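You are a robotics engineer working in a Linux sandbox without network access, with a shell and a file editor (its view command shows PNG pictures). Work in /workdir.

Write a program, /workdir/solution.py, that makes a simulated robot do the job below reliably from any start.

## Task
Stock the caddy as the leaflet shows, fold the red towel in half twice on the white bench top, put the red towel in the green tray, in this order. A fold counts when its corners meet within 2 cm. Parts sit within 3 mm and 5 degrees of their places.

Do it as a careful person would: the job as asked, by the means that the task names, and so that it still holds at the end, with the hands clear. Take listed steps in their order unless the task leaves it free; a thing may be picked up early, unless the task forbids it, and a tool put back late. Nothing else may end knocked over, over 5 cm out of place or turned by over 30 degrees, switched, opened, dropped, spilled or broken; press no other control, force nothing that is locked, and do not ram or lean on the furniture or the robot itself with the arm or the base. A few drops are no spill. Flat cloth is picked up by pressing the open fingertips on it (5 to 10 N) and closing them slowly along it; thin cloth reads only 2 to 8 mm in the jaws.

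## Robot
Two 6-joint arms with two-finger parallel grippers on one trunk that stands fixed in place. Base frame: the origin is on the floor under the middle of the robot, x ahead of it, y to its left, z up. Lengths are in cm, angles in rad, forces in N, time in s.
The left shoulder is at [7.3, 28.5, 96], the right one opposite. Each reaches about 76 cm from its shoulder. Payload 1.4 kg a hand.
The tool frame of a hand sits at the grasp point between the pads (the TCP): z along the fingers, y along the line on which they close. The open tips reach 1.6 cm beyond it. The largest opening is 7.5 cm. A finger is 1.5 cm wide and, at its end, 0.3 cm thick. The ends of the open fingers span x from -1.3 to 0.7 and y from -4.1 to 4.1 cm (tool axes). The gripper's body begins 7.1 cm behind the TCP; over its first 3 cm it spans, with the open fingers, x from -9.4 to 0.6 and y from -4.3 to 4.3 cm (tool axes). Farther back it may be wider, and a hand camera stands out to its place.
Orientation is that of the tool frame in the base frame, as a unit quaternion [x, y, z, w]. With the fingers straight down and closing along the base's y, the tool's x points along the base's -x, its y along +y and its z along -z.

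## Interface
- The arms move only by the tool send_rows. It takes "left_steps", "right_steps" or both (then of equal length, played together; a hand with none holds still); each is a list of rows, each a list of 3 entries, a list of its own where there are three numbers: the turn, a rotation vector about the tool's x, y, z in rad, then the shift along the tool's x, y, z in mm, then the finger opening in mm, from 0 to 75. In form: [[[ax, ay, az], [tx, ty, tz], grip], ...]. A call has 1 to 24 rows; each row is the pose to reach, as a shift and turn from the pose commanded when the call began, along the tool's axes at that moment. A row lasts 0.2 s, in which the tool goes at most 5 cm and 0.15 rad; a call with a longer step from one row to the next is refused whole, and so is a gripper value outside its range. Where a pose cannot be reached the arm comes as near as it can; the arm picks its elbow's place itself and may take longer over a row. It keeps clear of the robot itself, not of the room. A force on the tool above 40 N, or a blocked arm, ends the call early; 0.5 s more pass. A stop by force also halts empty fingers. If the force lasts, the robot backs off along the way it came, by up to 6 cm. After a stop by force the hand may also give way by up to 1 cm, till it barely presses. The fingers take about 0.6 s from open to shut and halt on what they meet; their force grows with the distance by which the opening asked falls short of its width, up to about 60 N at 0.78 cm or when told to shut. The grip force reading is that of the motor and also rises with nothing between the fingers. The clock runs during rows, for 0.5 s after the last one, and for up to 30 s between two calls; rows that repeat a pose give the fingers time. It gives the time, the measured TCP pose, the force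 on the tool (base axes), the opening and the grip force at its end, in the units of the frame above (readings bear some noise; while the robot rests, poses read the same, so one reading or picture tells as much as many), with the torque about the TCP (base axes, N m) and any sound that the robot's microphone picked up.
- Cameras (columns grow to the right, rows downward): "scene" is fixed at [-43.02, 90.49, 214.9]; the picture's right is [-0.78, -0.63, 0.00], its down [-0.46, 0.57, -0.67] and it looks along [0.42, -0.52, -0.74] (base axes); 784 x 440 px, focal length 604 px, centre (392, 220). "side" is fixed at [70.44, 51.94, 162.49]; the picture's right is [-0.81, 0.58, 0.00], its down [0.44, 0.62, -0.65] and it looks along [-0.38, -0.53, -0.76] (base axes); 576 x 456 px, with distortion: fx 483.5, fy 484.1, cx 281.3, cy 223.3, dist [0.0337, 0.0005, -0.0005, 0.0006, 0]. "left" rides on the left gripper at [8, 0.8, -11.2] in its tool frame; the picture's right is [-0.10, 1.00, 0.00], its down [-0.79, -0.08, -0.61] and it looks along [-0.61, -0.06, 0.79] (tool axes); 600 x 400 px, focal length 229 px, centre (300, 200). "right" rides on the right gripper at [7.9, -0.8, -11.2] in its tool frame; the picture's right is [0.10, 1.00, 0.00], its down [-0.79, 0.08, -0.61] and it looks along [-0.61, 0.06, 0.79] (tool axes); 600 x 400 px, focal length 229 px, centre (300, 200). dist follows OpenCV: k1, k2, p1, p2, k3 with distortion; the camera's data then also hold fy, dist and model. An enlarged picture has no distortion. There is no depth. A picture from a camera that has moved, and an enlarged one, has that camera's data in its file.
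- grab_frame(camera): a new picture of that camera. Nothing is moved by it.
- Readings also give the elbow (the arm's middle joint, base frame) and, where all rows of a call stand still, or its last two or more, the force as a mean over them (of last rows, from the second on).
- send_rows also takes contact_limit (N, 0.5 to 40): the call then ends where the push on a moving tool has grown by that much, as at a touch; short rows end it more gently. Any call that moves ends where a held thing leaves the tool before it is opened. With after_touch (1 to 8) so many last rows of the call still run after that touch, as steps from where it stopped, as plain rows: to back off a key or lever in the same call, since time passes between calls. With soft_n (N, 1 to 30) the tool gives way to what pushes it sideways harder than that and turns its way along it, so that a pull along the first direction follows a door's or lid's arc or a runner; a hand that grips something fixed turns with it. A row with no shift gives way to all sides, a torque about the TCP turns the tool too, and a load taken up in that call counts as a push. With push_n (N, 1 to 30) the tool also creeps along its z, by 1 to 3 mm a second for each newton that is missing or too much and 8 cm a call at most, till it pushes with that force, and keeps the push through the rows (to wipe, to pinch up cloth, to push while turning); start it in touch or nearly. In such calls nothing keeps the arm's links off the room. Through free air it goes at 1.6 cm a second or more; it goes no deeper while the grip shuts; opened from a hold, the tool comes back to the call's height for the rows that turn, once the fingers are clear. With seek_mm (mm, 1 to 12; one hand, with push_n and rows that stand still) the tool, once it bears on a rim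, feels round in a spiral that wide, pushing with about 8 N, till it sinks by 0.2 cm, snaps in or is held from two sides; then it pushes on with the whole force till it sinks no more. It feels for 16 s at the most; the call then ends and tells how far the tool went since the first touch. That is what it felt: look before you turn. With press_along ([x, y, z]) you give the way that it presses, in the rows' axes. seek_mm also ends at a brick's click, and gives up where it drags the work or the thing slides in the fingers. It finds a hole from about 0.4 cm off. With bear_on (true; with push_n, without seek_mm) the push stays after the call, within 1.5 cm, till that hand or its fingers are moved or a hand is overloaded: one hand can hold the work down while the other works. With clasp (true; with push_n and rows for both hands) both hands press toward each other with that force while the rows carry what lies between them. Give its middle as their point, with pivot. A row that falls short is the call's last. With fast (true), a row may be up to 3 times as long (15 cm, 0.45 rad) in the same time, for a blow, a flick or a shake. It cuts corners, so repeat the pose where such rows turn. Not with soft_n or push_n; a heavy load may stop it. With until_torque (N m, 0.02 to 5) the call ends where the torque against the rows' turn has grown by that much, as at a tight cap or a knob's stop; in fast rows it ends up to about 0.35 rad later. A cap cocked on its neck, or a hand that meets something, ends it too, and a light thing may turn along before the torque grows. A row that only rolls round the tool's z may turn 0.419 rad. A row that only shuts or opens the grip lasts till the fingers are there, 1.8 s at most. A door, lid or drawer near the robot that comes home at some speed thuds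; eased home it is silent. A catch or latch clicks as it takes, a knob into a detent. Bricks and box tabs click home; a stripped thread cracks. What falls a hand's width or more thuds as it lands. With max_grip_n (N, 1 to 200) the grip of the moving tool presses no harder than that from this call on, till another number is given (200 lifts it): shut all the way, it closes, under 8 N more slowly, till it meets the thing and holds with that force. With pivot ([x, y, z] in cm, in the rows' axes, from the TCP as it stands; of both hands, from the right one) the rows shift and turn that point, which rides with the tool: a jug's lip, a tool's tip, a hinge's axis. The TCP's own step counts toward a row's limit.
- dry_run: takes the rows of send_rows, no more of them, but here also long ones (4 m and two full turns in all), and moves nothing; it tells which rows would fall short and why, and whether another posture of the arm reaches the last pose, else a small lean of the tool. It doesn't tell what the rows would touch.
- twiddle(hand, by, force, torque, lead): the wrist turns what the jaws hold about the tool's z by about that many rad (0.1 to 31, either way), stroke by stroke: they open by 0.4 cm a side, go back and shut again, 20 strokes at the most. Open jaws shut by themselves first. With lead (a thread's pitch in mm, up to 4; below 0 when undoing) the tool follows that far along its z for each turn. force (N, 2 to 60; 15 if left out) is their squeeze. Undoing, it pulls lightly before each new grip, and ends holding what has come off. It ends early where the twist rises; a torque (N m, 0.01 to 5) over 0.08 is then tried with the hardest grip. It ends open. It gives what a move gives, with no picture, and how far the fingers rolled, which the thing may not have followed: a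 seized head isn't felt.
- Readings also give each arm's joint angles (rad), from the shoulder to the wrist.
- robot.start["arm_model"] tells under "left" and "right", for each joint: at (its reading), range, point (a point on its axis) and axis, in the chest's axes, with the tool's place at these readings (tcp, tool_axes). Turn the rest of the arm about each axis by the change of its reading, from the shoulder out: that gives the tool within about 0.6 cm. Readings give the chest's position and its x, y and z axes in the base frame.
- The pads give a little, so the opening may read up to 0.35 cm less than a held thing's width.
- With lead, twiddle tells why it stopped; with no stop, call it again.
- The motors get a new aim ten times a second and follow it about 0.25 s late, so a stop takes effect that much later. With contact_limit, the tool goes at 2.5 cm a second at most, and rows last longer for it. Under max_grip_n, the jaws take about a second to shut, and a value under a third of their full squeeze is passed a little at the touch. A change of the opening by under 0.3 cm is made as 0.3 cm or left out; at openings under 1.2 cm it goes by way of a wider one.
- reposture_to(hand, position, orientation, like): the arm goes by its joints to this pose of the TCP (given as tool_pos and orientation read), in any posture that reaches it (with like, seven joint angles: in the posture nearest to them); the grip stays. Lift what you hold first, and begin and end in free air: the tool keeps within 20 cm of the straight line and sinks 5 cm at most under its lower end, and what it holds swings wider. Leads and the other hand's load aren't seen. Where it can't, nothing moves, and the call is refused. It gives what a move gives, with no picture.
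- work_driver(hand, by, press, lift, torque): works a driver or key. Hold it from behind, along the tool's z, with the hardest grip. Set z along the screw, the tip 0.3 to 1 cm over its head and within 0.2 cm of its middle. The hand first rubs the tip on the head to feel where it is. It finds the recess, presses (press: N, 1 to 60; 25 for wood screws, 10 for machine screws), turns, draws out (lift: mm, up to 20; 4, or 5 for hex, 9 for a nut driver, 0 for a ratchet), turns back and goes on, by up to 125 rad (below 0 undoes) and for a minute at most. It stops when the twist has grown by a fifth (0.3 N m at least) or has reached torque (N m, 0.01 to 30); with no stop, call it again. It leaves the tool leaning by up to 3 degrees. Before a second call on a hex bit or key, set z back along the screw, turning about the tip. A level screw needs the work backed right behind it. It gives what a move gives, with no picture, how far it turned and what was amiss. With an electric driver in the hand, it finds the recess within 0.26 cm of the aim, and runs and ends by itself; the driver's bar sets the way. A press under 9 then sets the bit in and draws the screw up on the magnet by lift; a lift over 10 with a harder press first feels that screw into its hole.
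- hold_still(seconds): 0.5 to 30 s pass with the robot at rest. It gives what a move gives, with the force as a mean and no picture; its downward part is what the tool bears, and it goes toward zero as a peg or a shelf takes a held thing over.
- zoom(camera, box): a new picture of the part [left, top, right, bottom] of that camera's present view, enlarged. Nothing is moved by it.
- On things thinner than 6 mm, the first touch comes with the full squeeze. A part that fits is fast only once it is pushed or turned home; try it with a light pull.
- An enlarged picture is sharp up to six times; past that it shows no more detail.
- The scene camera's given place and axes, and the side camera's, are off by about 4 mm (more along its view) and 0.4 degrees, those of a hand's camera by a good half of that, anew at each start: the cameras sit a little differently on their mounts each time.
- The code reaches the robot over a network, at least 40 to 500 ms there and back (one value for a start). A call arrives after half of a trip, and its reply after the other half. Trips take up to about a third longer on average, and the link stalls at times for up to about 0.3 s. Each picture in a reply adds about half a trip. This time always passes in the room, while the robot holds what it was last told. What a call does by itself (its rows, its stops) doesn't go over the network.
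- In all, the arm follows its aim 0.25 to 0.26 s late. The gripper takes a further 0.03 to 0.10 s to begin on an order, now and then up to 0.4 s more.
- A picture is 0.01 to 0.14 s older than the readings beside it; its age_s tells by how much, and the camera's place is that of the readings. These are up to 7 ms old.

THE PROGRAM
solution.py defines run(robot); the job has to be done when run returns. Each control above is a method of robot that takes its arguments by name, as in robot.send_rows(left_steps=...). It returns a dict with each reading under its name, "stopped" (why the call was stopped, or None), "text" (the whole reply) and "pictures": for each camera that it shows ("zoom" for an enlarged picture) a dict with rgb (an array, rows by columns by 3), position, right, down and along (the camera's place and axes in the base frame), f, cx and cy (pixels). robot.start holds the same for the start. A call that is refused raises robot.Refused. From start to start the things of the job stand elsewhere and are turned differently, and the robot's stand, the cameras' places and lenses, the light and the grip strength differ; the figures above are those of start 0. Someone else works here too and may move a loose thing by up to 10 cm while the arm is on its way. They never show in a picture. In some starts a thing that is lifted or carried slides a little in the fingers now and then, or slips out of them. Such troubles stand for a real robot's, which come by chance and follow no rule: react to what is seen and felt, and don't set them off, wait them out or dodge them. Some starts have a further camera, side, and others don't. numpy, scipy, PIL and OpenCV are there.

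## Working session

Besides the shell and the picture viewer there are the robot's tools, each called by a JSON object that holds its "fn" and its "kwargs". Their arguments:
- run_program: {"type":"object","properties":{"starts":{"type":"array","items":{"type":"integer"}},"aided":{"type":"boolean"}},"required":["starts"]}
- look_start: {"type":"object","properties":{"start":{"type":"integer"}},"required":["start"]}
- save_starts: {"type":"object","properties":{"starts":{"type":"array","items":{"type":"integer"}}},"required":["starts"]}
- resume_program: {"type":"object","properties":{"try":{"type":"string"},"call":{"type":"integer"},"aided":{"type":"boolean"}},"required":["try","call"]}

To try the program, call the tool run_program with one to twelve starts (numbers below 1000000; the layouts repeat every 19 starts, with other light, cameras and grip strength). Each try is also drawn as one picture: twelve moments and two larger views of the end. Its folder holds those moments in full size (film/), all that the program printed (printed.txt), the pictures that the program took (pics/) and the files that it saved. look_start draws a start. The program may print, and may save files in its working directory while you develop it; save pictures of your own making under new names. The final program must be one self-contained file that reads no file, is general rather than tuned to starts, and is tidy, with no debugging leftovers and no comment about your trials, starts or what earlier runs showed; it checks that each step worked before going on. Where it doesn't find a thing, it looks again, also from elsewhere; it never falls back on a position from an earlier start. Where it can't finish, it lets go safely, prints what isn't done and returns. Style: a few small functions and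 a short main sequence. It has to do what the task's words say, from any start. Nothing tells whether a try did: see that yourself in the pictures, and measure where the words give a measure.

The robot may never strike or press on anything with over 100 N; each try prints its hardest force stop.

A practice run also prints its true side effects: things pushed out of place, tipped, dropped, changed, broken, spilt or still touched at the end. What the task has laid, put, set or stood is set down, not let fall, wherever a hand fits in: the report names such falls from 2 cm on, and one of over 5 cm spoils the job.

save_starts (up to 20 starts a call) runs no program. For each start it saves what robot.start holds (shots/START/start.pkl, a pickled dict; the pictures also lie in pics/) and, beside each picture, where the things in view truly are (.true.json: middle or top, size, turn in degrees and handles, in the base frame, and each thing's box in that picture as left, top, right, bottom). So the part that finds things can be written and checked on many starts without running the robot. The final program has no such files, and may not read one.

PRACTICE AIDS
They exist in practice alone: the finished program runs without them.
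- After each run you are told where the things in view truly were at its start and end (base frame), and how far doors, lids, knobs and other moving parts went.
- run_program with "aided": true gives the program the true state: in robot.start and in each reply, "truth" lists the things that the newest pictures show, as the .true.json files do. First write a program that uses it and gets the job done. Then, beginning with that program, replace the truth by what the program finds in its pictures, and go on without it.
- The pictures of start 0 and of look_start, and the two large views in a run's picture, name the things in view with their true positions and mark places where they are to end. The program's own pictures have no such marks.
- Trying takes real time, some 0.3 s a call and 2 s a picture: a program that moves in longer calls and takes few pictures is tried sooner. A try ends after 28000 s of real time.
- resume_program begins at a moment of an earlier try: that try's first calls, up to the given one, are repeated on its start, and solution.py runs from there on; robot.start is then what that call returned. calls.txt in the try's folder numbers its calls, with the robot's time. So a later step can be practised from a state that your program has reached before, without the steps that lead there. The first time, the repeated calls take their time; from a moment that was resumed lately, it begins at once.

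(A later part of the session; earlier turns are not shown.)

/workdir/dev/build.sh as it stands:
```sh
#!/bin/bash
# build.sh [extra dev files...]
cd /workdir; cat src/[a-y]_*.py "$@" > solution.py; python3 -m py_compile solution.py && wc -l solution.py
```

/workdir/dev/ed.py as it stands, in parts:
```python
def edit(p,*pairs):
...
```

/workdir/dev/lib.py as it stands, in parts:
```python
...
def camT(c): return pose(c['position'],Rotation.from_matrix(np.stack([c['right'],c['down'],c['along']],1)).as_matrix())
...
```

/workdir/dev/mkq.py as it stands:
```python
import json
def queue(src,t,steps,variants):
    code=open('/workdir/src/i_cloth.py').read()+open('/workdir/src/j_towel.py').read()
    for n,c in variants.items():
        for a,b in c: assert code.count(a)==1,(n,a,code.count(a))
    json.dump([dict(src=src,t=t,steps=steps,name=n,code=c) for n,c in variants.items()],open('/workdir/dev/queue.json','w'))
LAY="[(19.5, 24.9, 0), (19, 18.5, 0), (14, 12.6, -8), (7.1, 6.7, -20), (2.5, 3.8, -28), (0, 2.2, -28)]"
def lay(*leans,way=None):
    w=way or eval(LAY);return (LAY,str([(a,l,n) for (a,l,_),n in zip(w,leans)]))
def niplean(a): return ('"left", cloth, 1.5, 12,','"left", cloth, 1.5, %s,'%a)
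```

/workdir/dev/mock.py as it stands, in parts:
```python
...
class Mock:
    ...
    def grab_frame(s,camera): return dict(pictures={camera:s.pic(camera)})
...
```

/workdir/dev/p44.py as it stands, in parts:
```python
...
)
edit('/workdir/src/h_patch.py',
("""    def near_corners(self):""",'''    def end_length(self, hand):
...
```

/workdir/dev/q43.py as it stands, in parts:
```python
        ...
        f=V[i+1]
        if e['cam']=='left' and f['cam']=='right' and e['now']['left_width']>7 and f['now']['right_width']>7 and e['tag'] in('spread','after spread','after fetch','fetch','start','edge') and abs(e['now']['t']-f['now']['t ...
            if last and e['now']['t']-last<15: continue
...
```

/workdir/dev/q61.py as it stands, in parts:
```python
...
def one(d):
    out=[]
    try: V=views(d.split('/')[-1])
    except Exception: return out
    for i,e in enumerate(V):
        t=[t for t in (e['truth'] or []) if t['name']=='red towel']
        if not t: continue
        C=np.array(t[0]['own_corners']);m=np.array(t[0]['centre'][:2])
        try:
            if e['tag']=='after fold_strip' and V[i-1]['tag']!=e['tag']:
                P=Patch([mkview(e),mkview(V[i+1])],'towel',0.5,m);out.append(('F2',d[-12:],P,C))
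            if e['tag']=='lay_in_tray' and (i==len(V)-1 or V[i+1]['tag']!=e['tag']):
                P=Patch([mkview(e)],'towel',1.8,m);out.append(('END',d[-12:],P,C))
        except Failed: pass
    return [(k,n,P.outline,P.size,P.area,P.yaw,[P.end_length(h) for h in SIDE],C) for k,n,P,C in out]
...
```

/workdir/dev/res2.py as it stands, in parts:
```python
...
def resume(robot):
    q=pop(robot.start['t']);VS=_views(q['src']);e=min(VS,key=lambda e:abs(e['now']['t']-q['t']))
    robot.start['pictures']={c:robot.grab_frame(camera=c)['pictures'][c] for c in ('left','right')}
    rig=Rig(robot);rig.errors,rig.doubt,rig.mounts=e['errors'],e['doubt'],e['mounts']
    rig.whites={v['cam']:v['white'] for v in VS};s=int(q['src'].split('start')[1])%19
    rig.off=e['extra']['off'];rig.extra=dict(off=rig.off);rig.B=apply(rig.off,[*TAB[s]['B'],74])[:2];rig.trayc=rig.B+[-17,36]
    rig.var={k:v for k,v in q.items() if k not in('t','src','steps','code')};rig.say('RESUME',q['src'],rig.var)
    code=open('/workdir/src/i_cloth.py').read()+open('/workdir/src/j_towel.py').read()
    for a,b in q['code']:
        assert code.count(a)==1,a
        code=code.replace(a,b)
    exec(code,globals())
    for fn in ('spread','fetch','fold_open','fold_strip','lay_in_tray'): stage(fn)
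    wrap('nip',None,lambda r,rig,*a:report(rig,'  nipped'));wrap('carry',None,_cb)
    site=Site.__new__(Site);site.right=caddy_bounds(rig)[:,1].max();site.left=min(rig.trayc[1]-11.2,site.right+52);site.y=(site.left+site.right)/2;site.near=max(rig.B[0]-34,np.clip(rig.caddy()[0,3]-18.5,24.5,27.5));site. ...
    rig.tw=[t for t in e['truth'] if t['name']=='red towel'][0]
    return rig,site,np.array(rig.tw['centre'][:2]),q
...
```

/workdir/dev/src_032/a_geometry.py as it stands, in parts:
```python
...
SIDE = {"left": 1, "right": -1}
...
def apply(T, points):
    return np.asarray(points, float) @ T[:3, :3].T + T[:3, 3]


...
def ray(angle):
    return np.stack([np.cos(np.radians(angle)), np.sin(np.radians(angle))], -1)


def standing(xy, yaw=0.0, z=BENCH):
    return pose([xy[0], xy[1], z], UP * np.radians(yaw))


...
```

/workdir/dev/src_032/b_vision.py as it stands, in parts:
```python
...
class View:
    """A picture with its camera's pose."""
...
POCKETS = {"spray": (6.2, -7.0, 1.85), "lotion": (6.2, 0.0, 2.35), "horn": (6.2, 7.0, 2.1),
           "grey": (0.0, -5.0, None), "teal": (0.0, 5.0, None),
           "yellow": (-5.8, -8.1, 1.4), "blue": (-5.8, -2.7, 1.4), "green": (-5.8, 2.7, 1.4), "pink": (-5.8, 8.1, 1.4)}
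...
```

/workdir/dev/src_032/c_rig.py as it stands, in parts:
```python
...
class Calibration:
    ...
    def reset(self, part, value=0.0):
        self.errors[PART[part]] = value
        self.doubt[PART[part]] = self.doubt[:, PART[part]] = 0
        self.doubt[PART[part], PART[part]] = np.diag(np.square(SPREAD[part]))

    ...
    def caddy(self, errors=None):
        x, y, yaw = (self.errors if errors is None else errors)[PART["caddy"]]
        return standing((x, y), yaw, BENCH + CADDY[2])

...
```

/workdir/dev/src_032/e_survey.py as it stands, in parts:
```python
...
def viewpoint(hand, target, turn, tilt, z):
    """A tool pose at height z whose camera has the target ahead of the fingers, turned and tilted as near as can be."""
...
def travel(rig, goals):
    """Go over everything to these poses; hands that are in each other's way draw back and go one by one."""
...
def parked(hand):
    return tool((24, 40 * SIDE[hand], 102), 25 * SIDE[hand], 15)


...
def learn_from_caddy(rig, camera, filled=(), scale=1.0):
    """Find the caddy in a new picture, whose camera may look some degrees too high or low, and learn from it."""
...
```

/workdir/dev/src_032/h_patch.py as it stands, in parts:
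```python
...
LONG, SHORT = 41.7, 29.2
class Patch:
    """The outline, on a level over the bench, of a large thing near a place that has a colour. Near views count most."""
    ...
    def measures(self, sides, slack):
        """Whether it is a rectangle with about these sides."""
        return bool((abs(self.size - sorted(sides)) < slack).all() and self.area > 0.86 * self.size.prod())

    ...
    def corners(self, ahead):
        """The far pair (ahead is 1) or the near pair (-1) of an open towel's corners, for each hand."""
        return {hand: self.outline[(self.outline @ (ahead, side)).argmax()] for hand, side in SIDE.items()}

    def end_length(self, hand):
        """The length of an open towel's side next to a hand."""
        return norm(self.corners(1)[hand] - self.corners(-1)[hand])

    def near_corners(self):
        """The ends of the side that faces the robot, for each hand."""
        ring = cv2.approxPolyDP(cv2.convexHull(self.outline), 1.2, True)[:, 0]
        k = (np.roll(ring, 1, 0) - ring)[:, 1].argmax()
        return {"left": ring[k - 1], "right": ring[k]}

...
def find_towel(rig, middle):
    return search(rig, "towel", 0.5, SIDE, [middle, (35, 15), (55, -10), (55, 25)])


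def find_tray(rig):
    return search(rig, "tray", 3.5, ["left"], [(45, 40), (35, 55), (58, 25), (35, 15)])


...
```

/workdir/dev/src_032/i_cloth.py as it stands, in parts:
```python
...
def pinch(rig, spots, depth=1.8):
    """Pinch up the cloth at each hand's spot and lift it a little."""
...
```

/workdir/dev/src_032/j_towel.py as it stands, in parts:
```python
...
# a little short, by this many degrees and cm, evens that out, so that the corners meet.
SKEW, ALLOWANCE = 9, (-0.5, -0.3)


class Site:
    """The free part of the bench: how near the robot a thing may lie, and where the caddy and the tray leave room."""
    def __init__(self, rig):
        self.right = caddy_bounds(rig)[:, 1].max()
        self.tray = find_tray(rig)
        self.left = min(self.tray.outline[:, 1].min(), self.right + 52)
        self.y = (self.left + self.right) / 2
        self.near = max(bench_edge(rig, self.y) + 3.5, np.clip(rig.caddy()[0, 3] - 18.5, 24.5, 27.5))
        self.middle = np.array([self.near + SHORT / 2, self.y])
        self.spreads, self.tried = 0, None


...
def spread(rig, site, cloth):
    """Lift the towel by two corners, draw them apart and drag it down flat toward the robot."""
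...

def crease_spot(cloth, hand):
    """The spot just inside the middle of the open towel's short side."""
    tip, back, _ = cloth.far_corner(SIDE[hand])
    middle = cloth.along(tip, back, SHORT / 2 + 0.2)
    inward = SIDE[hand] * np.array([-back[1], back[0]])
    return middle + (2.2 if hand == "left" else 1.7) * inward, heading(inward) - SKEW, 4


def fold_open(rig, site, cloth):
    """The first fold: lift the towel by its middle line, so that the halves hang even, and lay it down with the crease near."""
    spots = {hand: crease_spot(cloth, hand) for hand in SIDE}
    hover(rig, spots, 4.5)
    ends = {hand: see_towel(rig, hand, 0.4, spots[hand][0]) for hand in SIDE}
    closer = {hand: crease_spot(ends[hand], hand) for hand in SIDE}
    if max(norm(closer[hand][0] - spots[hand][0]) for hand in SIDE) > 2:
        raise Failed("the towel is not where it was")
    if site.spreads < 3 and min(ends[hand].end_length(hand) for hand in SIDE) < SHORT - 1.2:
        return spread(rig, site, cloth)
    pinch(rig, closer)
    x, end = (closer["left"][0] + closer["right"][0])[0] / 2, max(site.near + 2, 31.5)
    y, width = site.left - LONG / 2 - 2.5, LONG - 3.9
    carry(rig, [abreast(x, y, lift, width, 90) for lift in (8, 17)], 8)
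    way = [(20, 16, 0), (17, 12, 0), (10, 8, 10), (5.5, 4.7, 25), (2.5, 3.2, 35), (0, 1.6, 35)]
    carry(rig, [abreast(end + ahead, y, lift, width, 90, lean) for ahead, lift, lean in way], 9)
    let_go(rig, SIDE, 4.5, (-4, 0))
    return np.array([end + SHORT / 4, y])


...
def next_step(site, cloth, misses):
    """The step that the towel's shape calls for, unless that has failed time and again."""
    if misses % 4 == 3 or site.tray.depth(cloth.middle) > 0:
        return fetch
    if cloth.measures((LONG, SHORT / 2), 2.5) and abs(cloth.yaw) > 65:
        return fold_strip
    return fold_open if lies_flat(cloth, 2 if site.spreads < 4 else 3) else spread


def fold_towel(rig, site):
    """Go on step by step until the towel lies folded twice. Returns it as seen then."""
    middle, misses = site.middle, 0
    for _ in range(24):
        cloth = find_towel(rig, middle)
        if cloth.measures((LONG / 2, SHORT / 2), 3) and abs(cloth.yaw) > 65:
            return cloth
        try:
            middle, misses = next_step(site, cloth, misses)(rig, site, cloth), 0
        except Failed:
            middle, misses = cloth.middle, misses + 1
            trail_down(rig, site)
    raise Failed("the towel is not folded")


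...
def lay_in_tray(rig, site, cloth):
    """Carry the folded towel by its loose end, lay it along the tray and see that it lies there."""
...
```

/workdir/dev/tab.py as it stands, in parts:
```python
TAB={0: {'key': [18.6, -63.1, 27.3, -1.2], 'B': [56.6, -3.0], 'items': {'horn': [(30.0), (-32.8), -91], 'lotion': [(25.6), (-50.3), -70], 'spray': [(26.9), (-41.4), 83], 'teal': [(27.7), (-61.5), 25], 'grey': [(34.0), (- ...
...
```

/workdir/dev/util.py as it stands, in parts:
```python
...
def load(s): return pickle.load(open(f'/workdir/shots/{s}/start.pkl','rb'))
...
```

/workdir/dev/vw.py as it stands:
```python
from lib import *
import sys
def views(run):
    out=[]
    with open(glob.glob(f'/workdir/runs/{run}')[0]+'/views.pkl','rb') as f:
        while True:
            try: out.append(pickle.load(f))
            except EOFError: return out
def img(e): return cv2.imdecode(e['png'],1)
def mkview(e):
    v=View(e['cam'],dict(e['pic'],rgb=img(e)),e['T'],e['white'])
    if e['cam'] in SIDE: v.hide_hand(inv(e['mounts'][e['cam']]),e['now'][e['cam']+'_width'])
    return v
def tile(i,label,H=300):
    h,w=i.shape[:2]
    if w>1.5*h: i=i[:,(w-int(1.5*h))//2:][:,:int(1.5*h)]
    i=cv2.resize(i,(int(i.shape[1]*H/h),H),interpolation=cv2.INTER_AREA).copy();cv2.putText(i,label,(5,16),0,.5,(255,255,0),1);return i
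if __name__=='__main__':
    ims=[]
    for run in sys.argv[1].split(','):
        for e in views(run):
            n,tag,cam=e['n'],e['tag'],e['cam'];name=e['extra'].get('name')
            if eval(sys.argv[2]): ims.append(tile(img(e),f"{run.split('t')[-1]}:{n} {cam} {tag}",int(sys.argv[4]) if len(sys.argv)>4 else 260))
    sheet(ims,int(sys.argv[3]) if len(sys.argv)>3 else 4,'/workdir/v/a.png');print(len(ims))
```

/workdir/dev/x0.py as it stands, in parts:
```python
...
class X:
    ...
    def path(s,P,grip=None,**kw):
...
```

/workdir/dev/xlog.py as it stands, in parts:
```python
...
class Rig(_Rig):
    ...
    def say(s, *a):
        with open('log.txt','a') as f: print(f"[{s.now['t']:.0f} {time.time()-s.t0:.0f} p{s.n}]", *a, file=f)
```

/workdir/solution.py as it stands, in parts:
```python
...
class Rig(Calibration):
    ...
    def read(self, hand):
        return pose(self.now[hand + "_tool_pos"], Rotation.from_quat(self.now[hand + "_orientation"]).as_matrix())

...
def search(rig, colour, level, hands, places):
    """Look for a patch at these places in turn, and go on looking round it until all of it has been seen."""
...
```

```bash
cd /workdir; cp dev/solution_032.py solution.py; cd dev; sed -n '/> fold_strip/,/F2/p' ../runs/030_start214/log.txt | cut -c1-170; cat > q63.py <<'E'
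import glob,re,sys,numpy as np
np.set_printoptions(precision=2,suppress=True,linewidth=170)
def nums(s): return [float(x) for x in re.findall(r'-?\d+\.?\d*',s)]
X=[]
for d in sorted(sum([glob.glob(f'/workdir/runs/{r}_*') for r in sys.argv[1].split(',')],[])):
    L=[re.sub(r'^\[[^]]*\] ','',l.rstrip()) for l in open(d+'/log.txt')]
    I=[i for i,l in enumerate(L) if l.startswith('> fold_strip')]
    if not I: continue
    i=I[-1];j=next(k for k in range(i,len(L)) if L[k].startswith('F2'));S=L[i:j+1]
    pre=[l for l in L[:i] if l.startswith('<fold_open')][-1];C0=np.array(nums(pre.split(' w ')[1])[2:14]).reshape(4,3)
    nip=nums(next(l for l in S if l.startswith('  nip ')));nd=next(l for l in S if l.startswith('  nipped'));w=nums(nd.split(' w ')[1])[1];T=np.array(nums(nd.split('tips')[1]));C1=np.array(nums(nd.split(' w ')[1])[2:14]).reshape(4,3)
    car=[l for l in S if l.startswith('  carried')][-1];C2=np.array(nums(car.split(' w ')[1])[2:14]).reshape(4,3);T2=np.array(nums(car.split('tips')[1]))
    C3=np.array(nums(S[-2].split(' w ')[1])[2:14]).reshape(4,3)
    dT=nums(S[-1].split('dT')[1]);al=re.search(r"ALLOWANCE': \((\S+), (\S+)\)",open(d+'/log.txt').read());al=float(al.group(2)) if al else 0
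    row=[dT[1],al,T[1]-nip[1],nip[1]-C0[2:,1].mean(),w,T[1]-C1[2:,1].mean(),C2[:2,1].mean()-T2[1],C2[2:,1].mean()-T2[1],C3[2:,1].mean()-T2[1],T2[2]]
    X.append(row);print(d[14:17],d[-3:],np.array(row))
X=np.array(X);print('dTy allow nipdepth edgeerr w depth_true leftend-tips held-tips final-tips z');print(X.std(0));y=X[:,0]-X[:,1];print(y.std(),np.array([np.corrcoef(y,X[:,k]-(k==6)*-X[:,1])[0,1] for k in range(2,10)]))
E
python3 q63.py 029,030
```

```text
[621 1433 p83] > fold_strip
[625 1437 p84]   nip [ 38.08 -11.89] [0.08 1.  ] rel [-7.18 -0.21]
[634 1453 p84]   press right 1.2/1 | 0.5/3 | 0.3/4 | 0.2/6 | 0.2/10
[638 1467 p84]   nipped w 7.49 0.68 44.0 29.4 74.3 | 44.9 29.3 75.3 | 44.4 -11.5 74.8 | 43.8 -12.0 74.3 0.49 77.5 tips [38.5 -8.4 74.3]
[643 1488 p84]   carried w 7.49 0.61 43.5 8.9 74.3 | 44.4 8.9 75.3 | 44.2 -18.3 96.9 | 43.8 -19.1 96.2 0.33 99.0 tips [ 38.4 -16.1  96. ]
[649 1529 p85]   carried w 7.49 0.61 43.5 8.9 74.3 | 44.4 8.9 75.2 | 43.4 3.0 80.3 | 42.1 0.8 79.5 0.26 80.7 tips [36.7  3.9 77.7]
[651 1539 p85]   carried w 7.49 0.61 43.7 9.6 74.3 | 44.7 9.6 75.3 | 43.5 5.3 79.8 | 42.3 2.7 78.6 0.26 79.9 tips [36.9  5.9 76.5]
[657 1560 p85] <fold_strip w 7.49 3.19 43.7 9.6 74.3 | 44.7 9.6 75.2 | 44.0 9.8 75.9 | 43.7 8.5 76.2 0.26 78.2 tips [37.2 12.6 96.4]
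[657 1560 p85] F2 1.5 (-0.3 0.2 0.3) (0.7 0.2 1.2) (-0.0 0.4 1.9) (-0.3 -0.9 2.2) dT [-0.35 -0.45]
029 191 [-0.25  0.    3.73  0.67  0.65  4.05  3.1  -3.45  2.85 76.5 ]
029 192 [ 0.15  0.    3.57  0.43  0.98  3.7   3.25 -4.8   3.4  76.8 ]
029 193 [ 0.15  0.    3.44  0.31  0.87  3.65  2.3  -1.9   2.45 76.4 ]
029 194 [ 0.1   0.    3.56  0.14  0.75  3.6   2.8  -1.35  2.9  76.7 ]
029 196 [ 0.1   0.    3.68  0.37  0.7   3.8   2.65 -2.45  2.75 76.4 ]
029 197 [ 0.    0.    3.52  0.23  0.7   3.65  3.   -1.85  3.   76.7 ]
029 198 [-0.25  0.    3.44 -0.04  0.69  3.55  3.25 -1.25  3.   76.7 ]
029 201 [ 0.3   0.    3.52 -0.07  0.65  3.25  2.95 -1.6   3.25 76.4 ]
029 202 [ 0.    0.    3.53  0.37  0.72  3.8   2.7  -2.85  2.7  76.5 ]
029 204 [ 0.15  0.    3.53  0.22  0.67  3.7   2.85 -2.5   3.   76.7 ]
029 205 [ 0.35  0.    3.33 -0.03  0.7   3.4   2.75 -1.6   3.1  76.6 ]
029 207 [ 0.05  0.    3.45  0.2   0.67  3.6   2.8  -1.7   2.8  76.7 ]
030 209 [-0.3   0.    3.41  0.14  0.66  3.6   3.35 -0.6   3.   76.6 ]
030 210 [-0.55  0.    3.68  0.52  0.72  3.95  3.5  -3.2   3.   76.7 ]
030 211 [-0.3  -0.35  3.68  0.12  0.72  3.5   3.8  -3.6   3.5  76.6 ]
030 214 [-0.45 -0.35  3.49  0.06  0.68  3.35  3.7  -1.9   3.25 76.5 ]
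030 216 [-0.95 -0.35  3.67  0.08  0.7   3.65  3.85 -1.95  2.9  76.6 ]
030 218 [ 0.15 -0.35  3.62  0.28  0.92  3.7   3.   -3.25  3.1  76.7 ]
030 219 [ 0.25  0.    3.51  0.29  0.85  3.55  2.75 -1.2   3.   76.7 ]
030 222 [ 0.35  0.    3.45  0.1   0.86  3.15  2.95 -1.1   3.3  76.7 ]
030 224 [-0.25 -0.35  3.41  0.04  0.72  3.55  3.3  -0.7   3.05 76.6 ]
030 225 [-0.6  -0.35  3.73  0.27  0.72  3.7   3.5  -1.95  2.9  76.6 ]
030 227 [-0.4   0.    3.66  0.19  0.78  3.65  2.95 -2.25  2.55 76.7 ]
dTy allow nipdepth edgeerr w depth_true leftend-tips held-tips final-tips z
[0.34 0.15 0.11 0.18 0.09 0.2  0.39 1.   0.25 0.11]
0.28434250759552093 [-0.43 -0.2   0.42 -0.46 -0.66  0.03  0.31 -0.03]
```

```bash
cd /workdir/dev; cat > q64.py <<'E'
from vw import *
from multiprocessing import Pool
def one(d):
    out=[]
    try: V=views(d.split('/')[-1])
    except Exception: return out
    for i,e in enumerate(V):
        if e['tag']=='fold_open' and V[i-1]['tag']=='after spread':
            j=i
            while V[j-1]['tag']=='after spread': j-=1
            t=[t for v in V[j:i] for t in (v['truth'] or []) if t['name']=='red towel']
            if not t: continue
            C=np.array(t[0]['own_corners']);P=Patch([mkview(v) for v in V[j:i]],'towel',0.5,np.array(t[0]['centre'][:2]))
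            n,f=P.corners(-1),P.corners(1);k=np.argsort(C[:,0])
            out.append('%s near %.1f (%.1f) far %.1f (%.1f) a %.0f top %.1f'%(d[-12:].replace('_start',' '),norm(n['left']-n['right']),norm(C[k[0],:2]-C[k[1],:2]),norm(f['left']-f['right']),norm(C[k[2],:2]-C[k[3],:2]),P.area,t[0]['top_z']))
    return out
if __name__=='__main__':
    D=sorted(sum([glob.glob(f'/workdir/runs/{r}_*') for r in sys.argv[1].split(',')],[]))
    print('\n'.join(sum(Pool(2).map(one,D),[])))
E
python3 q64.py 028,029,030 | paste - -; python3 - <<'E'
from vw import *
for r in ('035','036','037'):
    e=views(r+'_*')[-1];P=Patch([mkview(e)],'towel',1.8,(44,43));print(r,P.size,P.area/P.size.prod())
E
```

```text
028 171 near 39.1 (39.3) far 41.8 (41.7) a 1156 top 76.4	028 172 near 40.0 (40.1) far 41.6 (41.9) a 1174 top 75.2
028 173 near 39.7 (39.7) far 41.3 (41.9) a 1166 top 75.0	028 176 near 39.9 (40.4) far 41.8 (41.9) a 1185 top 75.1
028 178 near 40.0 (40.4) far 41.2 (41.5) a 1176 top 74.9	028 180 near 39.1 (39.3) far 41.6 (41.8) a 1155 top 75.4
028 181 near 40.1 (40.1) far 41.6 (41.7) a 1160 top 75.2	028 184 near 39.3 (39.6) far 41.3 (41.8) a 1167 top 75.2
028 186 near 39.8 (40.1) far 41.3 (41.8) a 1188 top 75.2	028 187 near 38.4 (39.0) far 41.8 (41.8) a 1163 top 76.8
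028 188 near 40.3 (40.2) far 41.9 (41.7) a 1165 top 75.4	028 189 near 39.1 (39.7) far 42.0 (41.9) a 1182 top 74.8
029 191 near 39.6 (40.0) far 41.8 (41.8) a 1159 top 75.3	029 192 near 38.8 (39.9) far 41.8 (41.7) a 1161 top 75.1
029 193 near 41.3 (39.9) far 41.4 (41.7) a 1167 top 76.0	029 194 near 39.4 (39.7) far 41.7 (41.7) a 1170 top 75.1
029 196 near 39.7 (40.2) far 41.9 (41.7) a 1175 top 75.1	029 197 near 40.4 (40.9) far 41.9 (41.8) a 1197 top 75.2
029 198 near 40.1 (39.5) far 41.4 (41.7) a 1148 top 75.8	029 201 near 39.4 (39.6) far 41.4 (41.7) a 1159 top 75.1
029 202 near 39.4 (39.7) far 41.8 (41.8) a 1171 top 75.4	029 204 near 39.2 (39.7) far 41.5 (41.8) a 1162 top 75.1
029 205 near 40.6 (39.9) far 41.2 (41.8) a 1174 top 75.6	029 207 near 39.6 (39.7) far 41.7 (41.8) a 1166 top 75.0
030 209 near 39.5 (39.9) far 41.6 (41.8) a 1167 top 75.6	030 210 near 41.2 (39.9) far 41.5 (41.6) a 1161 top 76.0
030 211 near 39.5 (40.0) far 41.5 (41.7) a 1161 top 75.1	030 214 near 39.4 (39.6) far 41.6 (41.8) a 1162 top 75.1
030 216 near 40.2 (40.1) far 41.9 (41.8) a 1187 top 75.9	030 218 near 39.1 (39.4) far 41.8 (41.7) a 1162 top 75.5
030 219 near 41.0 (40.4) far 41.4 (41.8) a 1164 top 75.1	030 222 near 38.4 (38.7) far 41.9 (41.7) a 1158 top 76.6
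030 224 near 38.9 (39.6) far 41.7 (41.7) a 1162 top 75.7	030 225 near 39.4 (39.7) far 41.6 (41.8) a 1170 top 75.7
030 227 near 38.9 (38.9) far 41.6 (41.6) a 1165 top 76.4	
035 [15.07 21.49] 0.9450806090972939
036 [15.15 20.95] 0.9509062484373821
037 [15.06 21.33] 0.9459899438071266
```

```bash
cd /workdir/dev; cat > p55.py <<'E'
from ed import edit
edit('/workdir/src/j_towel.py',
("        self.spreads, self.tried = 0, None\n","        self.folds, self.spreads, self.tried = 0, 0, None\n"),
("    pinch(rig, closer)\n","    pinch(rig, closer)\n    site.folds, site.spreads = site.folds + 1, 0\n"),
("def crease_spot(cloth, hand):",'''def lies_halved(cloth, slack):
    """Whether the towel lies folded once, across, with ends as wide as even halves make them."""
    even = all(abs(cloth.end_length(hand) - END_WIDTH[hand]) < slack for hand in SIDE)
    return even and cloth.measures((LONG, SHORT / 2), 2.5) and abs(cloth.yaw) > 65


def crease_spot(cloth, hand):'''),
("    if cloth.measures((LONG, SHORT / 2), 2.5) and abs(cloth.yaw) > 65:\n","    if lies_halved(cloth, 0.75 if site.folds < 3 else 3):\n"),
("    for _ in range(24):\n","    for _ in range(32):\n"),
("        if cloth.measures((LONG / 2, SHORT / 2), 3) and","        if cloth.measures((LONG / 2, SHORT / 2), 2.1 if site.folds < 3 else 3) and"),
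("SKEW, ALLOWANCE = 9, (-0.5, -0.3)\n",'SKEW, ALLOWANCE = 9, (-0.5, -0.3)\nEND_WIDTH = {"left": SHORT / 2 + 0.25, "right": SHORT / 2 - 0.45}\n'),
('''    """Go on step by step until the towel lies folded twice. Returns it as seen then."""''','''    """Go on step by step until the towel lies folded twice; an uneven fold is opened again. Returns it as seen then."""'''),
)
E
PYTHONPATH=. python3 p55.py; cat > q65.py <<'E'
from lib import *
import re
for d in sorted(glob.glob('/workdir/runs/032_*')):
    F=sorted(glob.glob(d+'/pics/*.png'));out=[]
    for a,b in zip(F[-16:],F[-15:]):
        if a.endswith('left.png') and b.endswith('right.png') and int(b.split('/')[-1][:3])-int(a.split('/')[-1][:3])==1:
            V=[]
            for f,h in ((a,'left'),(b,'right')):
                c=json.load(open(f[:-3]+'json'));c['rgb']=np.array(Image.open(f).convert('RGB'));V.append(View(h,c,camT(c),None))
            for v in V:
                try:
                    P=Patch([v],'towel',0.5,(38,5))
                    if P.size[1]>35 and P.size[0]<20: out.append('%s %.1f %.1f L%.1f'%(v.camera,P.end_length('left'),P.end_length('right'),P.size[1]))
                except Failed: pass
    print(d[-3:],out)
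E
python3 q65.py 2>&1 | tail -14
```

```text
228 ['left 14.6 13.8 L42.8', 'right 13.8 13.6 L41.8']
230 ['left 15.1 14.3 L42.1', 'right 14.9 14.6 L41.8']
231 ['left 15.0 13.9 L42.9', 'right 14.8 14.2 L43.7']
232 ['left 14.9 14.2 L44.1', 'right 14.9 14.0 L44.9']
234 ['left 15.1 14.4 L43.6', 'right 14.4 14.2 L43.0']
236 ['left 15.2 14.8 L44.2', 'right 15.9 14.7 L46.0']
239 ['left 15.5 13.5 L42.7', 'right 16.3 14.4 L43.6']
240 ['left 15.5 15.5 L45.7', 'right 14.9 14.5 L43.1']
241 ['left 15.7 15.2 L45.0', 'right 15.8 14.2 L46.5']
242 ['left 14.4 13.7 L42.7', 'right 15.7 14.8 L44.5']
245 ['left 14.9 14.0 L43.0', 'right 15.5 14.4 L44.3']
246 ['left 15.2 14.2 L43.2', 'right 14.8 14.2 L43.5']
```

```bash
cd /workdir/dev; cat > q66.py <<'E'
from lib import *
def widths(o,yaw,d):
    a=ray(yaw)*np.sign(yaw);s=o@a;t=o@[a[1],-a[0]]
    return [np.ptp(t[s>s.max()-d]),np.ptp(t[s<s.min()+d]),np.ptp(t[abs(s-(s.max()+s.min())/2)<d/2])]
if __name__=='__main__':
  for n,o,s,a,y,fl,fr,el,C in pickle.load(open('strips.pkl','rb')): print(n[-3:],'%.1f %.1f %.1f %.1f'%(*fl,*fr),'|','%.1f %.1f %.1f'%tuple(widths(o,y,4)),'L %.1f'%s[1])
  for d in sorted(glob.glob('/workdir/runs/032_*')):
    F=sorted(glob.glob(d+'/pics/*.png'));out=[]
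    for a,b in zip(F[-16:],F[-15:]):
        if a.endswith('left.png') and b.endswith('right.png') and int(b.split('/')[-1][:3])-int(a.split('/')[-1][:3])==1:
            for f,h in ((a,'left'),(b,'right')):
                c=json.load(open(f[:-3]+'json'));c['rgb']=np.array(Image.open(f).convert('RGB'));v=View(h,c,camT(c),None)
                try:
                    P=Patch([v],'towel',0.5,(38,5))
                    if P.size[1]>35 and P.size[0]<20: out.append('%s %.1f %.1f %.1f'%(v.camera,*np.array(widths(P.outline,P.yaw,4))*42.2/P.size[1]))
                except Failed: pass
    print(d[-3:],*out)
E
python3 q66.py | paste - -
```

```text
171 0.5 -0.1 0.1 0.3 | 15.0 14.7 14.9 L 42.3	172 -1.3 1.0 0.8 1.1 | 14.7 14.9 15.0 L 42.9
176 0.7 0.3 -0.8 -0.6 | 15.1 14.7 14.9 L 42.3	178 -1.2 1.5 -0.2 1.3 | 14.5 14.2 14.7 L 43.2
180 0.6 0.4 0.5 0.5 | 15.1 14.8 14.6 L 42.4	181 0.6 -0.1 0.6 0.4 | 15.0 14.8 15.1 L 42.0
184 0.4 0.7 0.6 0.6 | 15.3 14.8 15.0 L 42.4	186 -1.8 1.4 0.8 1.5 | 14.9 14.6 14.9 L 43.1
187 0.9 0.3 0.6 0.6 | 15.0 14.8 15.0 L 42.4	188 0.8 0.6 -0.3 0.8 | 15.0 14.3 14.8 L 42.6
189 0.9 0.5 0.9 0.3 | 14.9 14.6 14.7 L 42.3	191 0.8 0.1 0.3 0.4 | 15.0 14.9 15.0 L 42.2
192 0.5 0.2 0.5 0.4 | 15.0 14.9 14.6 L 42.5	193 0.9 0.2 0.5 0.5 | 15.2 14.8 15.0 L 42.1
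194 0.7 0.4 0.8 0.8 | 15.1 14.8 14.9 L 42.5	196 1.1 -0.1 0.4 0.5 | 15.1 14.8 14.9 L 42.3
197 0.8 0.2 0.7 0.3 | 15.0 14.9 14.9 L 42.5	198 0.7 0.3 0.6 0.6 | 15.1 14.8 15.0 L 42.2
201 0.6 0.4 0.6 0.7 | 15.3 14.6 15.2 L 42.5	202 1.2 0.2 0.4 0.4 | 15.1 14.8 14.6 L 42.1
204 0.6 -0.1 0.5 0.5 | 15.0 14.9 14.8 L 41.8	205 1.2 0.3 0.6 0.6 | 15.4 14.6 15.0 L 41.9
207 0.6 0.4 0.5 0.7 | 15.2 14.8 14.8 L 42.4	209 0.7 -0.2 0.6 0.5 | 15.0 14.8 15.2 L 42.4
210 0.7 -0.1 0.4 0.4 | 15.1 14.8 14.9 L 42.0	211 0.6 0.3 0.5 0.4 | 15.1 14.8 14.6 L 42.5
214 0.9 0.0 0.5 0.5 | 15.2 14.9 14.9 L 41.9	216 0.9 0.0 0.5 0.5 | 15.0 15.0 14.9 L 42.5
218 1.0 0.0 0.6 0.4 | 15.1 14.8 14.3 L 42.5	219 1.0 0.1 0.8 0.4 | 15.2 14.6 15.0 L 42.0
222 0.7 0.1 0.2 0.1 | 15.0 14.9 15.1 L 42.0	224 1.1 0.2 0.6 0.5 | 15.1 14.6 14.8 L 42.5
225 0.8 -0.1 0.5 0.4 | 15.1 14.9 14.9 L 42.1	227 0.9 0.2 0.0 0.3 | 14.9 14.8 15.1 L 42.4
228 left 14.4 14.1 14.2 right 14.4 14.5 14.2	230 left 15.6 15.3 15.0 right 15.2 15.7 15.0
231 left 15.2 14.4 14.9 right 14.8 14.2 14.5	232 left 14.6 14.3 14.6 right 14.7 13.8 14.3
234 left 14.8 14.6 14.8 right 14.5 14.5 14.6	236 left 14.8 14.8 15.0 right 15.1 14.2 14.8
239 left 15.6 14.3 14.8 right 16.0 14.8 15.4	240 left 14.7 15.0 14.7 right 15.1 14.9 14.8
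241 left 15.0 15.1 15.0 right 15.0 13.7 14.2	242 left 14.5 14.3 14.2 right 15.3 15.0 15.0
245 left 15.0 14.5 14.7 right 15.2 14.6 14.8	246 left 15.1 14.8 14.6 right 14.8 14.5 14.4
```

```bash
cd /workdir/dev; cat > p56.py <<'E'
from ed import edit
edit('/workdir/src/j_towel.py',
('END_WIDTH = {"left": SHORT / 2 + 0.25, "right": SHORT / 2 - 0.45}\n',''),
(("def lies_halved(","def crease_spot("),'''def lies_halved(cloth, slack):
    """Whether the towel lies folded once, across. Uneven halves would make it longer, or wider at an end."""
    even = cloth.size[1] < LONG + slack and max(cloth.end_widths()) < SHORT / 2 + slack
    return even and cloth.measures((LONG, SHORT / 2), 2.5) and abs(cloth.yaw) > 65


'''),
("lies_halved(cloth, 0.75 if site.folds < 3 else 3)","lies_halved(cloth, 1.15 if site.folds < 3 else 2.5)"),
)
edit('/workdir/src/h_patch.py',
("    def near_corners(self):",'''    def end_widths(self):
        """How wide its first and its last 4 cm are."""
        along, across = self.outline @ ray(self.yaw), self.outline @ ray(self.yaw + 90)
        return np.ptp(across[along < along.min() + 4]), np.ptp(across[along > along.max() - 4])

    def near_corners(self):'''))
E
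PYTHONPATH=. python3 p56.py
cat > x7.py <<'E'
def run(robot):
    rig,site,m,q=resume(robot);site.spreads=0;site.folds=1;site.tried=np.array([[27,20],[27,-15.]])
    real=lies_halved;n=[0]
    def lh(cloth,slack):
        r=real(cloth,slack)
        if r: n[0]+=1;rig.say('HALVED',n[0],cloth.size,cloth.end_widths())
        return r and n[0]>1
    globals()['lies_halved']=lh
    try:
        site.middle=spread(rig,site,find_towel(rig,m))
        lay_in_tray(rig,site,fold_towel(rig,site))
    except Exception: rig.say(traceback.format_exc())
E
python3 -c "
from mkq import *
queue('030_start214',660.8,[],dict(refold=[]))"
cd ..; dev/build.sh dev/xlog.py dev/tab.py dev/wr.py dev/e12.py dev/res2.py dev/x7.py
```

```text
2036 solution.py
```

{"fn": "resume_program", "kwargs": {"try": "030_start214", "call": 407, "aided": true}}

```text
start 214: the program ran to its end; ended at 722 s after 37 calls; force stops 0; side effects: sand towel is still touched; picture: runs/039_start214/film.png
truly, at the start (base frame, cm): signal horn middle [38.7, -37.9, 80.2], turned -164.0 degrees; sun lotion bottle middle [38.5, -25.9, 80.0], turned 5.0 degrees; sting spray can middle [44.7, -14.1, 79.4], turned 69.0 degrees; lesson wax block middle [30.8, -43.3, 76.7], turned 36.0 degrees; lesson wax block middle [35.2, -52.4, 76.7], turned 139.0 degrees; face zinc stick middle [49.6, -49.6, 77.5], turned -108.0 degrees; face zinc stick middle [33.3, -15.6, 77.5], turned -74.0 degrees; face zinc stick middle [27.7, -24.2, 77.5], turned 27.0 degrees; face zinc stick middle [32.7, -25.5, 77.5], turned 79.0 degrees; red towel middle [43.8, 1.0, 75.9], its own corners [[32.8, 6.3, 74.3], [47.3, 5.9, 74.3], [58.4, -0.4, 76.7], [34.2, -13.5, 74.3]], 35% lying open; white bench top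 top [61.6, 7.0, 74.0], turned -90.0 degrees; green tray top [44.6, 43.0, 74.4], turned -90.0 degrees; lesson caddy middle [53.1, -30.5, 75.5], turned -90.0 degrees
truly, at the end (base frame, cm): signal horn middle [59.2, -23.6, 81.0], turned -94.0 degrees; sun lotion bottle middle [59.1, -30.5, 80.8], turned -6.0 degrees; sting spray can middle [59.2, -37.4, 80.2], turned 39.0 degrees; lesson wax block middle [53.0, -25.6, 77.5], turned -90.0 degrees; lesson wax block middle [52.9, -35.5, 77.5], turned 91.0 degrees; face zinc stick middle [47.2, -22.5, 78.3], turned -37.0 degrees; face zinc stick middle [47.2, -27.9, 78.3], turned -53.0 degrees; face zinc stick middle [47.2, -33.1, 78.3], turned 27.0 degrees; face zinc stick middle [47.2, -38.6, 78.3], turned 59.0 degrees; red towel middle [37.7, 6.9, 104.4], its own corners [[36.9, 11.0, 96.0], [38.5, 10.5, 97.0], [39.3, 10.9, 98.3], [42.8, 9.1, 102.0]], 14% lying open; white bench top top [61.6, 7.0, 74.0], turned -90.0 degrees; green tray top [44.6, 43.0, 74.4], turned -90.0 degrees; green tray middle [44.6, 43.0, 76.0], turned -90.0 degrees; lesson caddy middle [53.1, -30.5, 75.5], turned -90.0 degrees
```

```bash
cd /workdir; dev/build.sh; grep -E "\] (>|<|FAIL|F1|F2|END|HALV|SEE|Trace|STOP)" runs/039*/log.txt | cut -c1-190
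```

```text
1853 solution.py
[663 4 p2] SEE area 308 [15.61 21.13] yaw 89.2 [37.79 -0.23] True flat False [14.9, 15.0] far [0.38 0.06] [  1.2  -19.94]
[663 4 p2] > spread
[722 233 p5] FAIL spread the way is blocked w 0.87 0.34 36.0 10.9 96.0 | 37.5 10.5 97.0 | 38.3 10.8 98.3 | 42.0 9.2 102.0 0.15 108.0 tips [ 36.8  20.5 105.7] [ 37.3  -6.7 106.3]
[722 233 p5] Traceback (most recent call last):
```

```bash
cd /workdir; sed -n '/^def find_caddy/,/^def survey/p' src/*.py | head -70; python3 dev/q30.py 028,029,030 | cut -c1-150 | awk '{print $2,$0}' | grep -v " T\[" | cut -d' ' -f3- | head -24;  python3 dev/q30.py 028,029,030 | grep " T\[" | grep -o "w\[[^]]*\]" | tr '\n' ' '
```

```text
def find_caddy(rig, filled=()):
    """Search the bench for the caddy: with the cameras as they stand, then from other places."""
    for place in (None, (50, -35), (50, 0), (65, -45), (38, -30)):
        if place:
            target = np.array([*place, BENCH])
            travel(rig, {"left": parked("left"), "right": viewpoint("right", target, 0, 15, 101)})
        for camera in [camera for camera in ("scene", "side", "right") if camera in rig.lenses]:
            view = rig.look(camera)
            for yaws in (range(-24, 25, 6), range(30, 331, 6)):
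                T, score = search_caddy(view, filled, (52, -12), 42, yaws)
                if score > 0.45:
                    return rig.reset("caddy", [*T[:2, 3], heading(T[:, 0])])
    raise Failed("the caddy is not to be seen")


def hide_stock(rig, view, filled):
    for name in filled:
        view.hide(hull(name, seat(rig, name), 0.2, POCKET_DEPTH))


def learn_from_caddy(rig, camera, filled=(), scale=1.0):
    """Find the caddy in a new picture, whose camera may look some degrees too high or low, and learn from it."""
    view = rig.look(camera, caddy_bounds(rig, scale))
    eye, best = view.T, (-1.0, None)
    for nod in np.radians([0, 2.5, -2.5, 5, -5, 7.5, -7.5]):
        view.T = eye @ pose(turn=(nod, 0, 0))
        T, score = search_caddy(view, filled, rig.caddy()[:2, 3], 8, heading(rig.caddy()[:, 0]) + np.arange(-10.5, 11, 1.5))
        best = max(best, (score, eye @ inv(view.T) @ T), key=lambda option: option[0])
        if score > 0.6:
            break
    view.T = rig.caddy() @ inv(best[1]) @ eye
    hide_stock(rig, view, filled)
    return best[0] > 0.3 and rig.learn(view, best[1]) > 0.3


def calibrate(rig):
    """Look at the caddy from several sides with each hand, to learn where the hands and cameras truly are."""
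    views = {"right": [(0, 22, 97), (50, 18, 95), (15, 40, 95), (-35, 25, 96), (65, 30, 97)],
             "left": [(0, 40, 100), (-28, 45, 97), (-15, 30, 103)]}
    for hand, other in (("right", "left"), ("left", "right")):
        learnt = 0
        for turn, tilt, z in views[hand] + [(turn + 10, tilt, z + 4) for turn, tilt, z in views[hand]]:
            if learnt < len(views[hand]):
                travel(rig, {hand: viewpoint(hand, rig.caddy()[:3, 3], turn, tilt, z), other: parked(other)})
                learnt += learn_from_caddy(rig, hand, scale=1.0 if learnt else 1.7)
        if not learnt:
            raise Failed(f"the {hand} hand's camera does not find the caddy")
    travel(rig, {hand: parked(hand) for hand in SIDE})
    for camera in set(rig.lenses) - set(SIDE):
        learn_from_caddy(rig, camera)


def survey(rig, names):
171 0 [(3, 2.1)] wNone  the fingers hold no cloth w 7.5 0 F[20.3, 26.5]
171 0 [(3, 2.1)] wNone  the fingers hold no cloth w 7.5 0 F[20.3, 29.7]
172 1 [(3, 2.4), (0, 1.1)] w[0.36, 0.35] span 36.7 OK F[28.0, 28.7]
173 2 [(3, 1.8), (0, 1.6)] w[0.33, 0.4]  stopped in row 6 (right hand): th F[24.6, 14.2]
173 2 [(2, 2.1), (0, 8.5)] wNone  the way is blocked w 0.45 0.47 40 F[18.4, 11.2]
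173 2 [(3, 2.9), (1, 1.0)] w[0.45, 0.42] span 33.3 OK F[19.6, 28.8]
173 2 [(3, 1.7), (1, 1.7)] w[0.23, 0.38] span 36.6 OK F[26.8, 28.5]
173 2 [(3, 2.4), (1, 6.3)] w[0.25, 0.42] span 37.0 OK F[23.3, 27.6]
176 5 [(3, 2.1)] wNone  the fingers hold no cloth w 7.49  F[19.7, 24.7]
178 7 [(3, 2.3)] wNone  the fingers hold no cloth w 7.5 0 F[25.8, 16.3]
180 9 [(3, 2.1)] wNone  the fingers hold no cloth w 7.49  F[20.0, 27.7]
181 10 [(3, 2.3)] wNone  the fingers hold no cloth w 7.5 0 F[25.2, 15.8]
186 15 [(3, 2.5)] wNone  the fingers hold no cloth w 7.5 0 F[19.2, 29.3]
187 16 [(3, 2.2)] wNone  the fingers hold no cloth w 7.5 0 F[25.4, 16.5]
187 16 [(3, 2.3), (0, 1.7)] w[0.36, 0.36] span 36.9 OK F[27.5, 29.2]
188 17 [(3, 2.2), (0, 1.3)] wNone  stopped in row 17 (right hand): t F[25.4, 18.4]
188 17 [(1, 8.6)] wNone  the fingers hold no cloth w 7.49  F[25.2, 19.2]
188 17 [(2, 2.2), (0, 1.1)] w[0.36, 0.38] span 36.5 OK F[28.8, 16.7]
188 17 [(2, 2.9), (1, 1.3)] w[0.29, 0.43] span 36.4 OK F[29.0, 25.1]
189 18 [(3, 2.3), (0, 1.2)] w[0.26, 0.11] span 36.2 OK F[29.0, 34.8]
189 18 [(0, 4.8), (1, 10.3)] w[0.33, 0.41] span 36.7 OK F[15.5, 16.8]
196 6 [(3, 2.0)] wNone  the fingers hold no cloth w 7.49  F[15.4, 20.9]
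209 0 [(3, 1.6), (0, 1.2)] w[0.45, 0.29] span 36.5 OK F[28.0, 29.0]
210 1 [(3, 1.8), (0, 1.0)] w[0.38, 0.3] span 36.7 OK F[27.6, 29.0]
w[0.38, 0.32] w[0.35, 0.3] w[0.47, 0.35] w[0.43, 0.36] w[0.42, 0.45] w[0.36, 0.33] w[0.38, 0.32] w[0.3, 0.39] w[0.43, 0.65] w[0.3, 0.22] w[0.48, 0.31] w[0.37, 0.44] w[0.34, 0.28] w[0.32, 0.41] w[0.48, 0.43] w[0.35, 0.12] w[0.37, 0.41] w[0.24, 0.41] w[0.38, 0.38] w[0.41, 0.34] w[0.42, 0.26] w[0.3, 0.26] w[0.3, 0.46] w[0.36, 0.42] w[0.46, 0.34] w[0.33, 0.3] w[0.39, 0.39] w[0.36, 0.4] w[0.38, 0.34] w[0.21, 0.28] 
```

```bash
cd /workdir/dev; cat > x8.py <<'E'
def run(robot):
    robot.start['pictures']={c:robot.grab_frame(camera=c)['pictures'][c] for c in ('scene','left','right')}
    rig=Rig(robot);s=239%19;f='/workdir/dev/cal239.pkl'
    try:
        if os.path.exists(f): rig.errors,rig.doubt,rig.whites,site=pickle.load(open(f,'rb'));S=Site.__new__(Site);S.__dict__.update(site);site=S
        else:
            rig.reset('caddy',[53.0,-35.5,0]);rig.tag='cal'
            for hand,other,V in (("right","left",[(0,22,99),(50,18,98),(15,40,98),(-35,25,99)]),("left","right",[(0,40,101),(-28,45,100),(-15,30,103)])):
                for k,(turn,tilt,z) in enumerate(V):
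                    travel(rig,{hand:viewpoint(hand,rig.caddy()[:3,3],turn,tilt,z),other:parked(other)});rig.say('cal',hand,learn_from_caddy(rig,hand,POCKETS,1.0 if k else 1.7))
            site=None
        rig.off=rig.caddy()@inv(standing(np.add(TAB[s]['B'],[-8.5,-37.5]),0,77));rig.B=apply(rig.off,[*TAB[s]['B'],74])[:2];rig.trayc=rig.B+[-17,36];rig.var={};rig.extra=dict(off=rig.off)
        if site is None:
            site=Site(rig);pickle.dump((rig.errors,rig.doubt,rig.whites,{k:v for k,v in site.__dict__.items() if k!='tray'}),open(f,'wb'))
        else: site.tray=find_tray(rig)
        site.folds=1;site.tried=np.array([[site.near,site.y+18],[site.near,site.y-18.]]);site.middle=np.array([38,4.])
        real=lies_halved
        def lh(cloth,slack):
            r=real(cloth,slack);rig.say('HALVED',r,cloth.size,cloth.end_widths());return r
        globals()['lies_halved']=lh
        def stop(*a): raise SystemExit
        t0=time.time();ns=next_step
        def nxt(site,cloth,misses):
            r=ns(site,cloth,misses)
            if r in (fold_open,fold_strip) or time.time()-t0>420: rig.say('NEXT',r is fold_open,r is fold_strip);raise ValueError
            return r
        globals()['next_step']=nxt
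        fold_towel(rig,site)
    except Exception: rig.say(traceback.format_exc()[-200:])
E
cd ..; dev/build.sh dev/xlog.py dev/tab.py dev/wr.py dev/e12.py dev/x8.py
```

```text
2019 solution.py
```

{"fn": "resume_program", "kwargs": {"try": "032_start239", "call": 351, "aided": true}}

```text
start 239: the program ran to its end; ended at 662 s after 107 calls; force stops 0; side effects: none; picture: runs/040_start239/film.png
truly, at the start (base frame, cm): signal horn middle [51.3, -61.4, 80.2], turned 124.0 degrees; sun lotion bottle middle [44.9, -54.1, 80.0], turned -95.0 degrees; sting spray can middle [38.9, -37.5, 79.4], turned -65.0 degrees; lesson wax block middle [30.8, -56.2, 76.7], turned 23.0 degrees; lesson wax block middle [31.0, -40.0, 76.7], turned 87.0 degrees; face zinc stick middle [31.1, -29.6, 77.5], turned 55.0 degrees; face zinc stick middle [37.1, -17.5, 77.5], turned -105.0 degrees; face zinc stick middle [35.8, -45.1, 77.5], turned -19.0 degrees; face zinc stick middle [33.7, -10.9, 77.5], turned 12.0 degrees; red towel middle [45.1, 5.7, 75.9], its own corners [[33.2, 9.0, 74.3], [47.9, 10.5, 74.3], [59.9, 5.8, 76.2], [37.1, -9.3, 74.3]], 35% lying open; white bench top top [61.6, 2.0, 74.0], turned -90.0 degrees; green tray top [44.6, 38.0, 74.4], turned -90.0 degrees; lesson caddy middle [53.1, -35.5, 75.5], turned -90.0 degrees
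truly, at the end (base frame, cm): signal horn middle [59.1, -28.6, 81.0], turned 147.0 degrees; sun lotion bottle middle [59.2, -35.6, 80.8], turned -76.0 degrees; sting spray can middle [59.2, -42.6, 80.2], turned -66.0 degrees; lesson wax block middle [52.9, -30.4, 77.5], turned -90.0 degrees; lesson wax block middle [52.8, -40.6, 77.5], turned -90.0 degrees; face zinc stick middle [47.2, -27.3, 78.3], turned 104.0 degrees; face zinc stick middle [47.2, -32.7, 78.3], turned -75.0 degrees; face zinc stick middle [47.2, -38.3, 78.3], turned -60.0 degrees; face zinc stick middle [47.2, -43.6, 78.3], turned -38.0 degrees; red towel middle [39.9, 1.5, 74.4], its own corners [[23.9, 20.7, 75.2], [53.1, 22.2, 74.6], [54.1, -19.4, 74.3], [24.5, -17.8, 74.3]], 95% lying open; white bench top top [61.6, 2.0, 74.0], turned -90.0 degrees; green tray top [44.6, 38.0, 74.4], turned -90.0 degrees; green tray middle [44.6, 38.0, 76.0], turned -90.0 degrees; lesson caddy middle [53.1, -35.5, 75.5], turned -90.0 degrees
```

```bash
cd /workdir; dev/build.sh; grep -E "\] (cal|>|<|FAIL|F1|F2|END|HALV|SEE|Trace|STOP|NEXT|  pinched)|Error" runs/040*/log.txt | cut -c1-190
```

```text
1853 solution.py
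[487 5 p1] cal right True
[491 10 p2] cal right True
[494 15 p3] cal right True
[497 20 p4] cal right True
[505 29 p5] cal left True
[508 34 p6] cal left False
[513 40 p7] cal left True
[525 58 p14] SEE area 626 [16.21 41.83] yaw -87.6 [38.19  3.68] True flat False [15.5, 14.0] far [-0.91 -0.13] [0.22 0.4 ]
[525 58 p14] HALVED False [16.21 41.83] (np.float64(15.840850471039559), np.float64(14.896605989491473))
[525 58 p14] > spread
[545 103 p15]   pinched w 7.47 0.42 42.5 24.4 74.3 | 46.0 24.1 74.4 | 43.2 -16.2 76.2 | 45.1 -16.7 75.2 0.53 77.4 tips [ 43.2 -15.3  76.1]
[563 156 p16]   pinched w 0.39 0.42 41.1 24.5 74.3 | 44.9 23.4 74.4 | 43.6 -16.4 81.6 | 44.8 -16.3 75.2 0.46 82.8 tips [30.6 22.1 77.1] [ 43.6 -15.6  81.4]
[586 216 p16] <spread w 2.97 3.03 37.5 25.8 74.3 | 43.1 18.7 75.3 | 31.5 -20.5 75.1 | 52.9 -12.2 75.2 0.61 76.3 tips [26.2 19.1 96.4] [ 26.2 -17.4  96.1]
[591 226 p22] SEE area 713 [26.61 41.06] yaw -69.1 [35.05  2.99] True flat False [11.3, 25.2] far [-5.95  6.95] [21.85  8.61]
[591 226 p22] HALVED False [26.61 41.06] (np.float64(12.718491013304597), np.float64(26.033674186233323))
[591 226 p22] > spread
[617 275 p23]   pinched w 7.5 0.3 37.6 25.8 74.3 | 43.1 18.7 75.3 | 32.9 -21.1 75.3 | 51.3 -11.0 77.3 0.61 77.3 tips [ 51.2 -10.7  75.9]
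[640 328 p24]   pinched w 0.39 0.3 37.5 25.4 77.1 | 42.8 17.9 77.1 | 34.2 -21.9 75.3 | 51.7 -10.9 82.5 0.58 82.5 tips [37.3 22.3 76.2] [ 51.7 -10.7  81.1]
[658 375 p24] <spread w 3.0 2.97 24.2 20.5 75.2 | 53.5 21.5 74.6 | 53.8 -20.1 74.3 | 24.2 -18.0 74.3 0.95 76.9 tips [26.5 19.2 96.2] [ 26.2 -17.9  96.2]
[661 383 p28] SEE area 1144 [31.11 41.55] yaw 88.5 [39.71  1.25] True flat True [28.2, 30.1] far [-0.6   0.05] [0.   0.38]
[661 383 p28] HALVED False [31.11 41.55] (np.float64(30.700863003144626), np.float64(28.642426180998054))
[661 383 p28] NEXT True False
[661 383 p28] 0: rig.say('NEXT',r is fold_open,r is fold_strip);raise ValueError
ValueError
```

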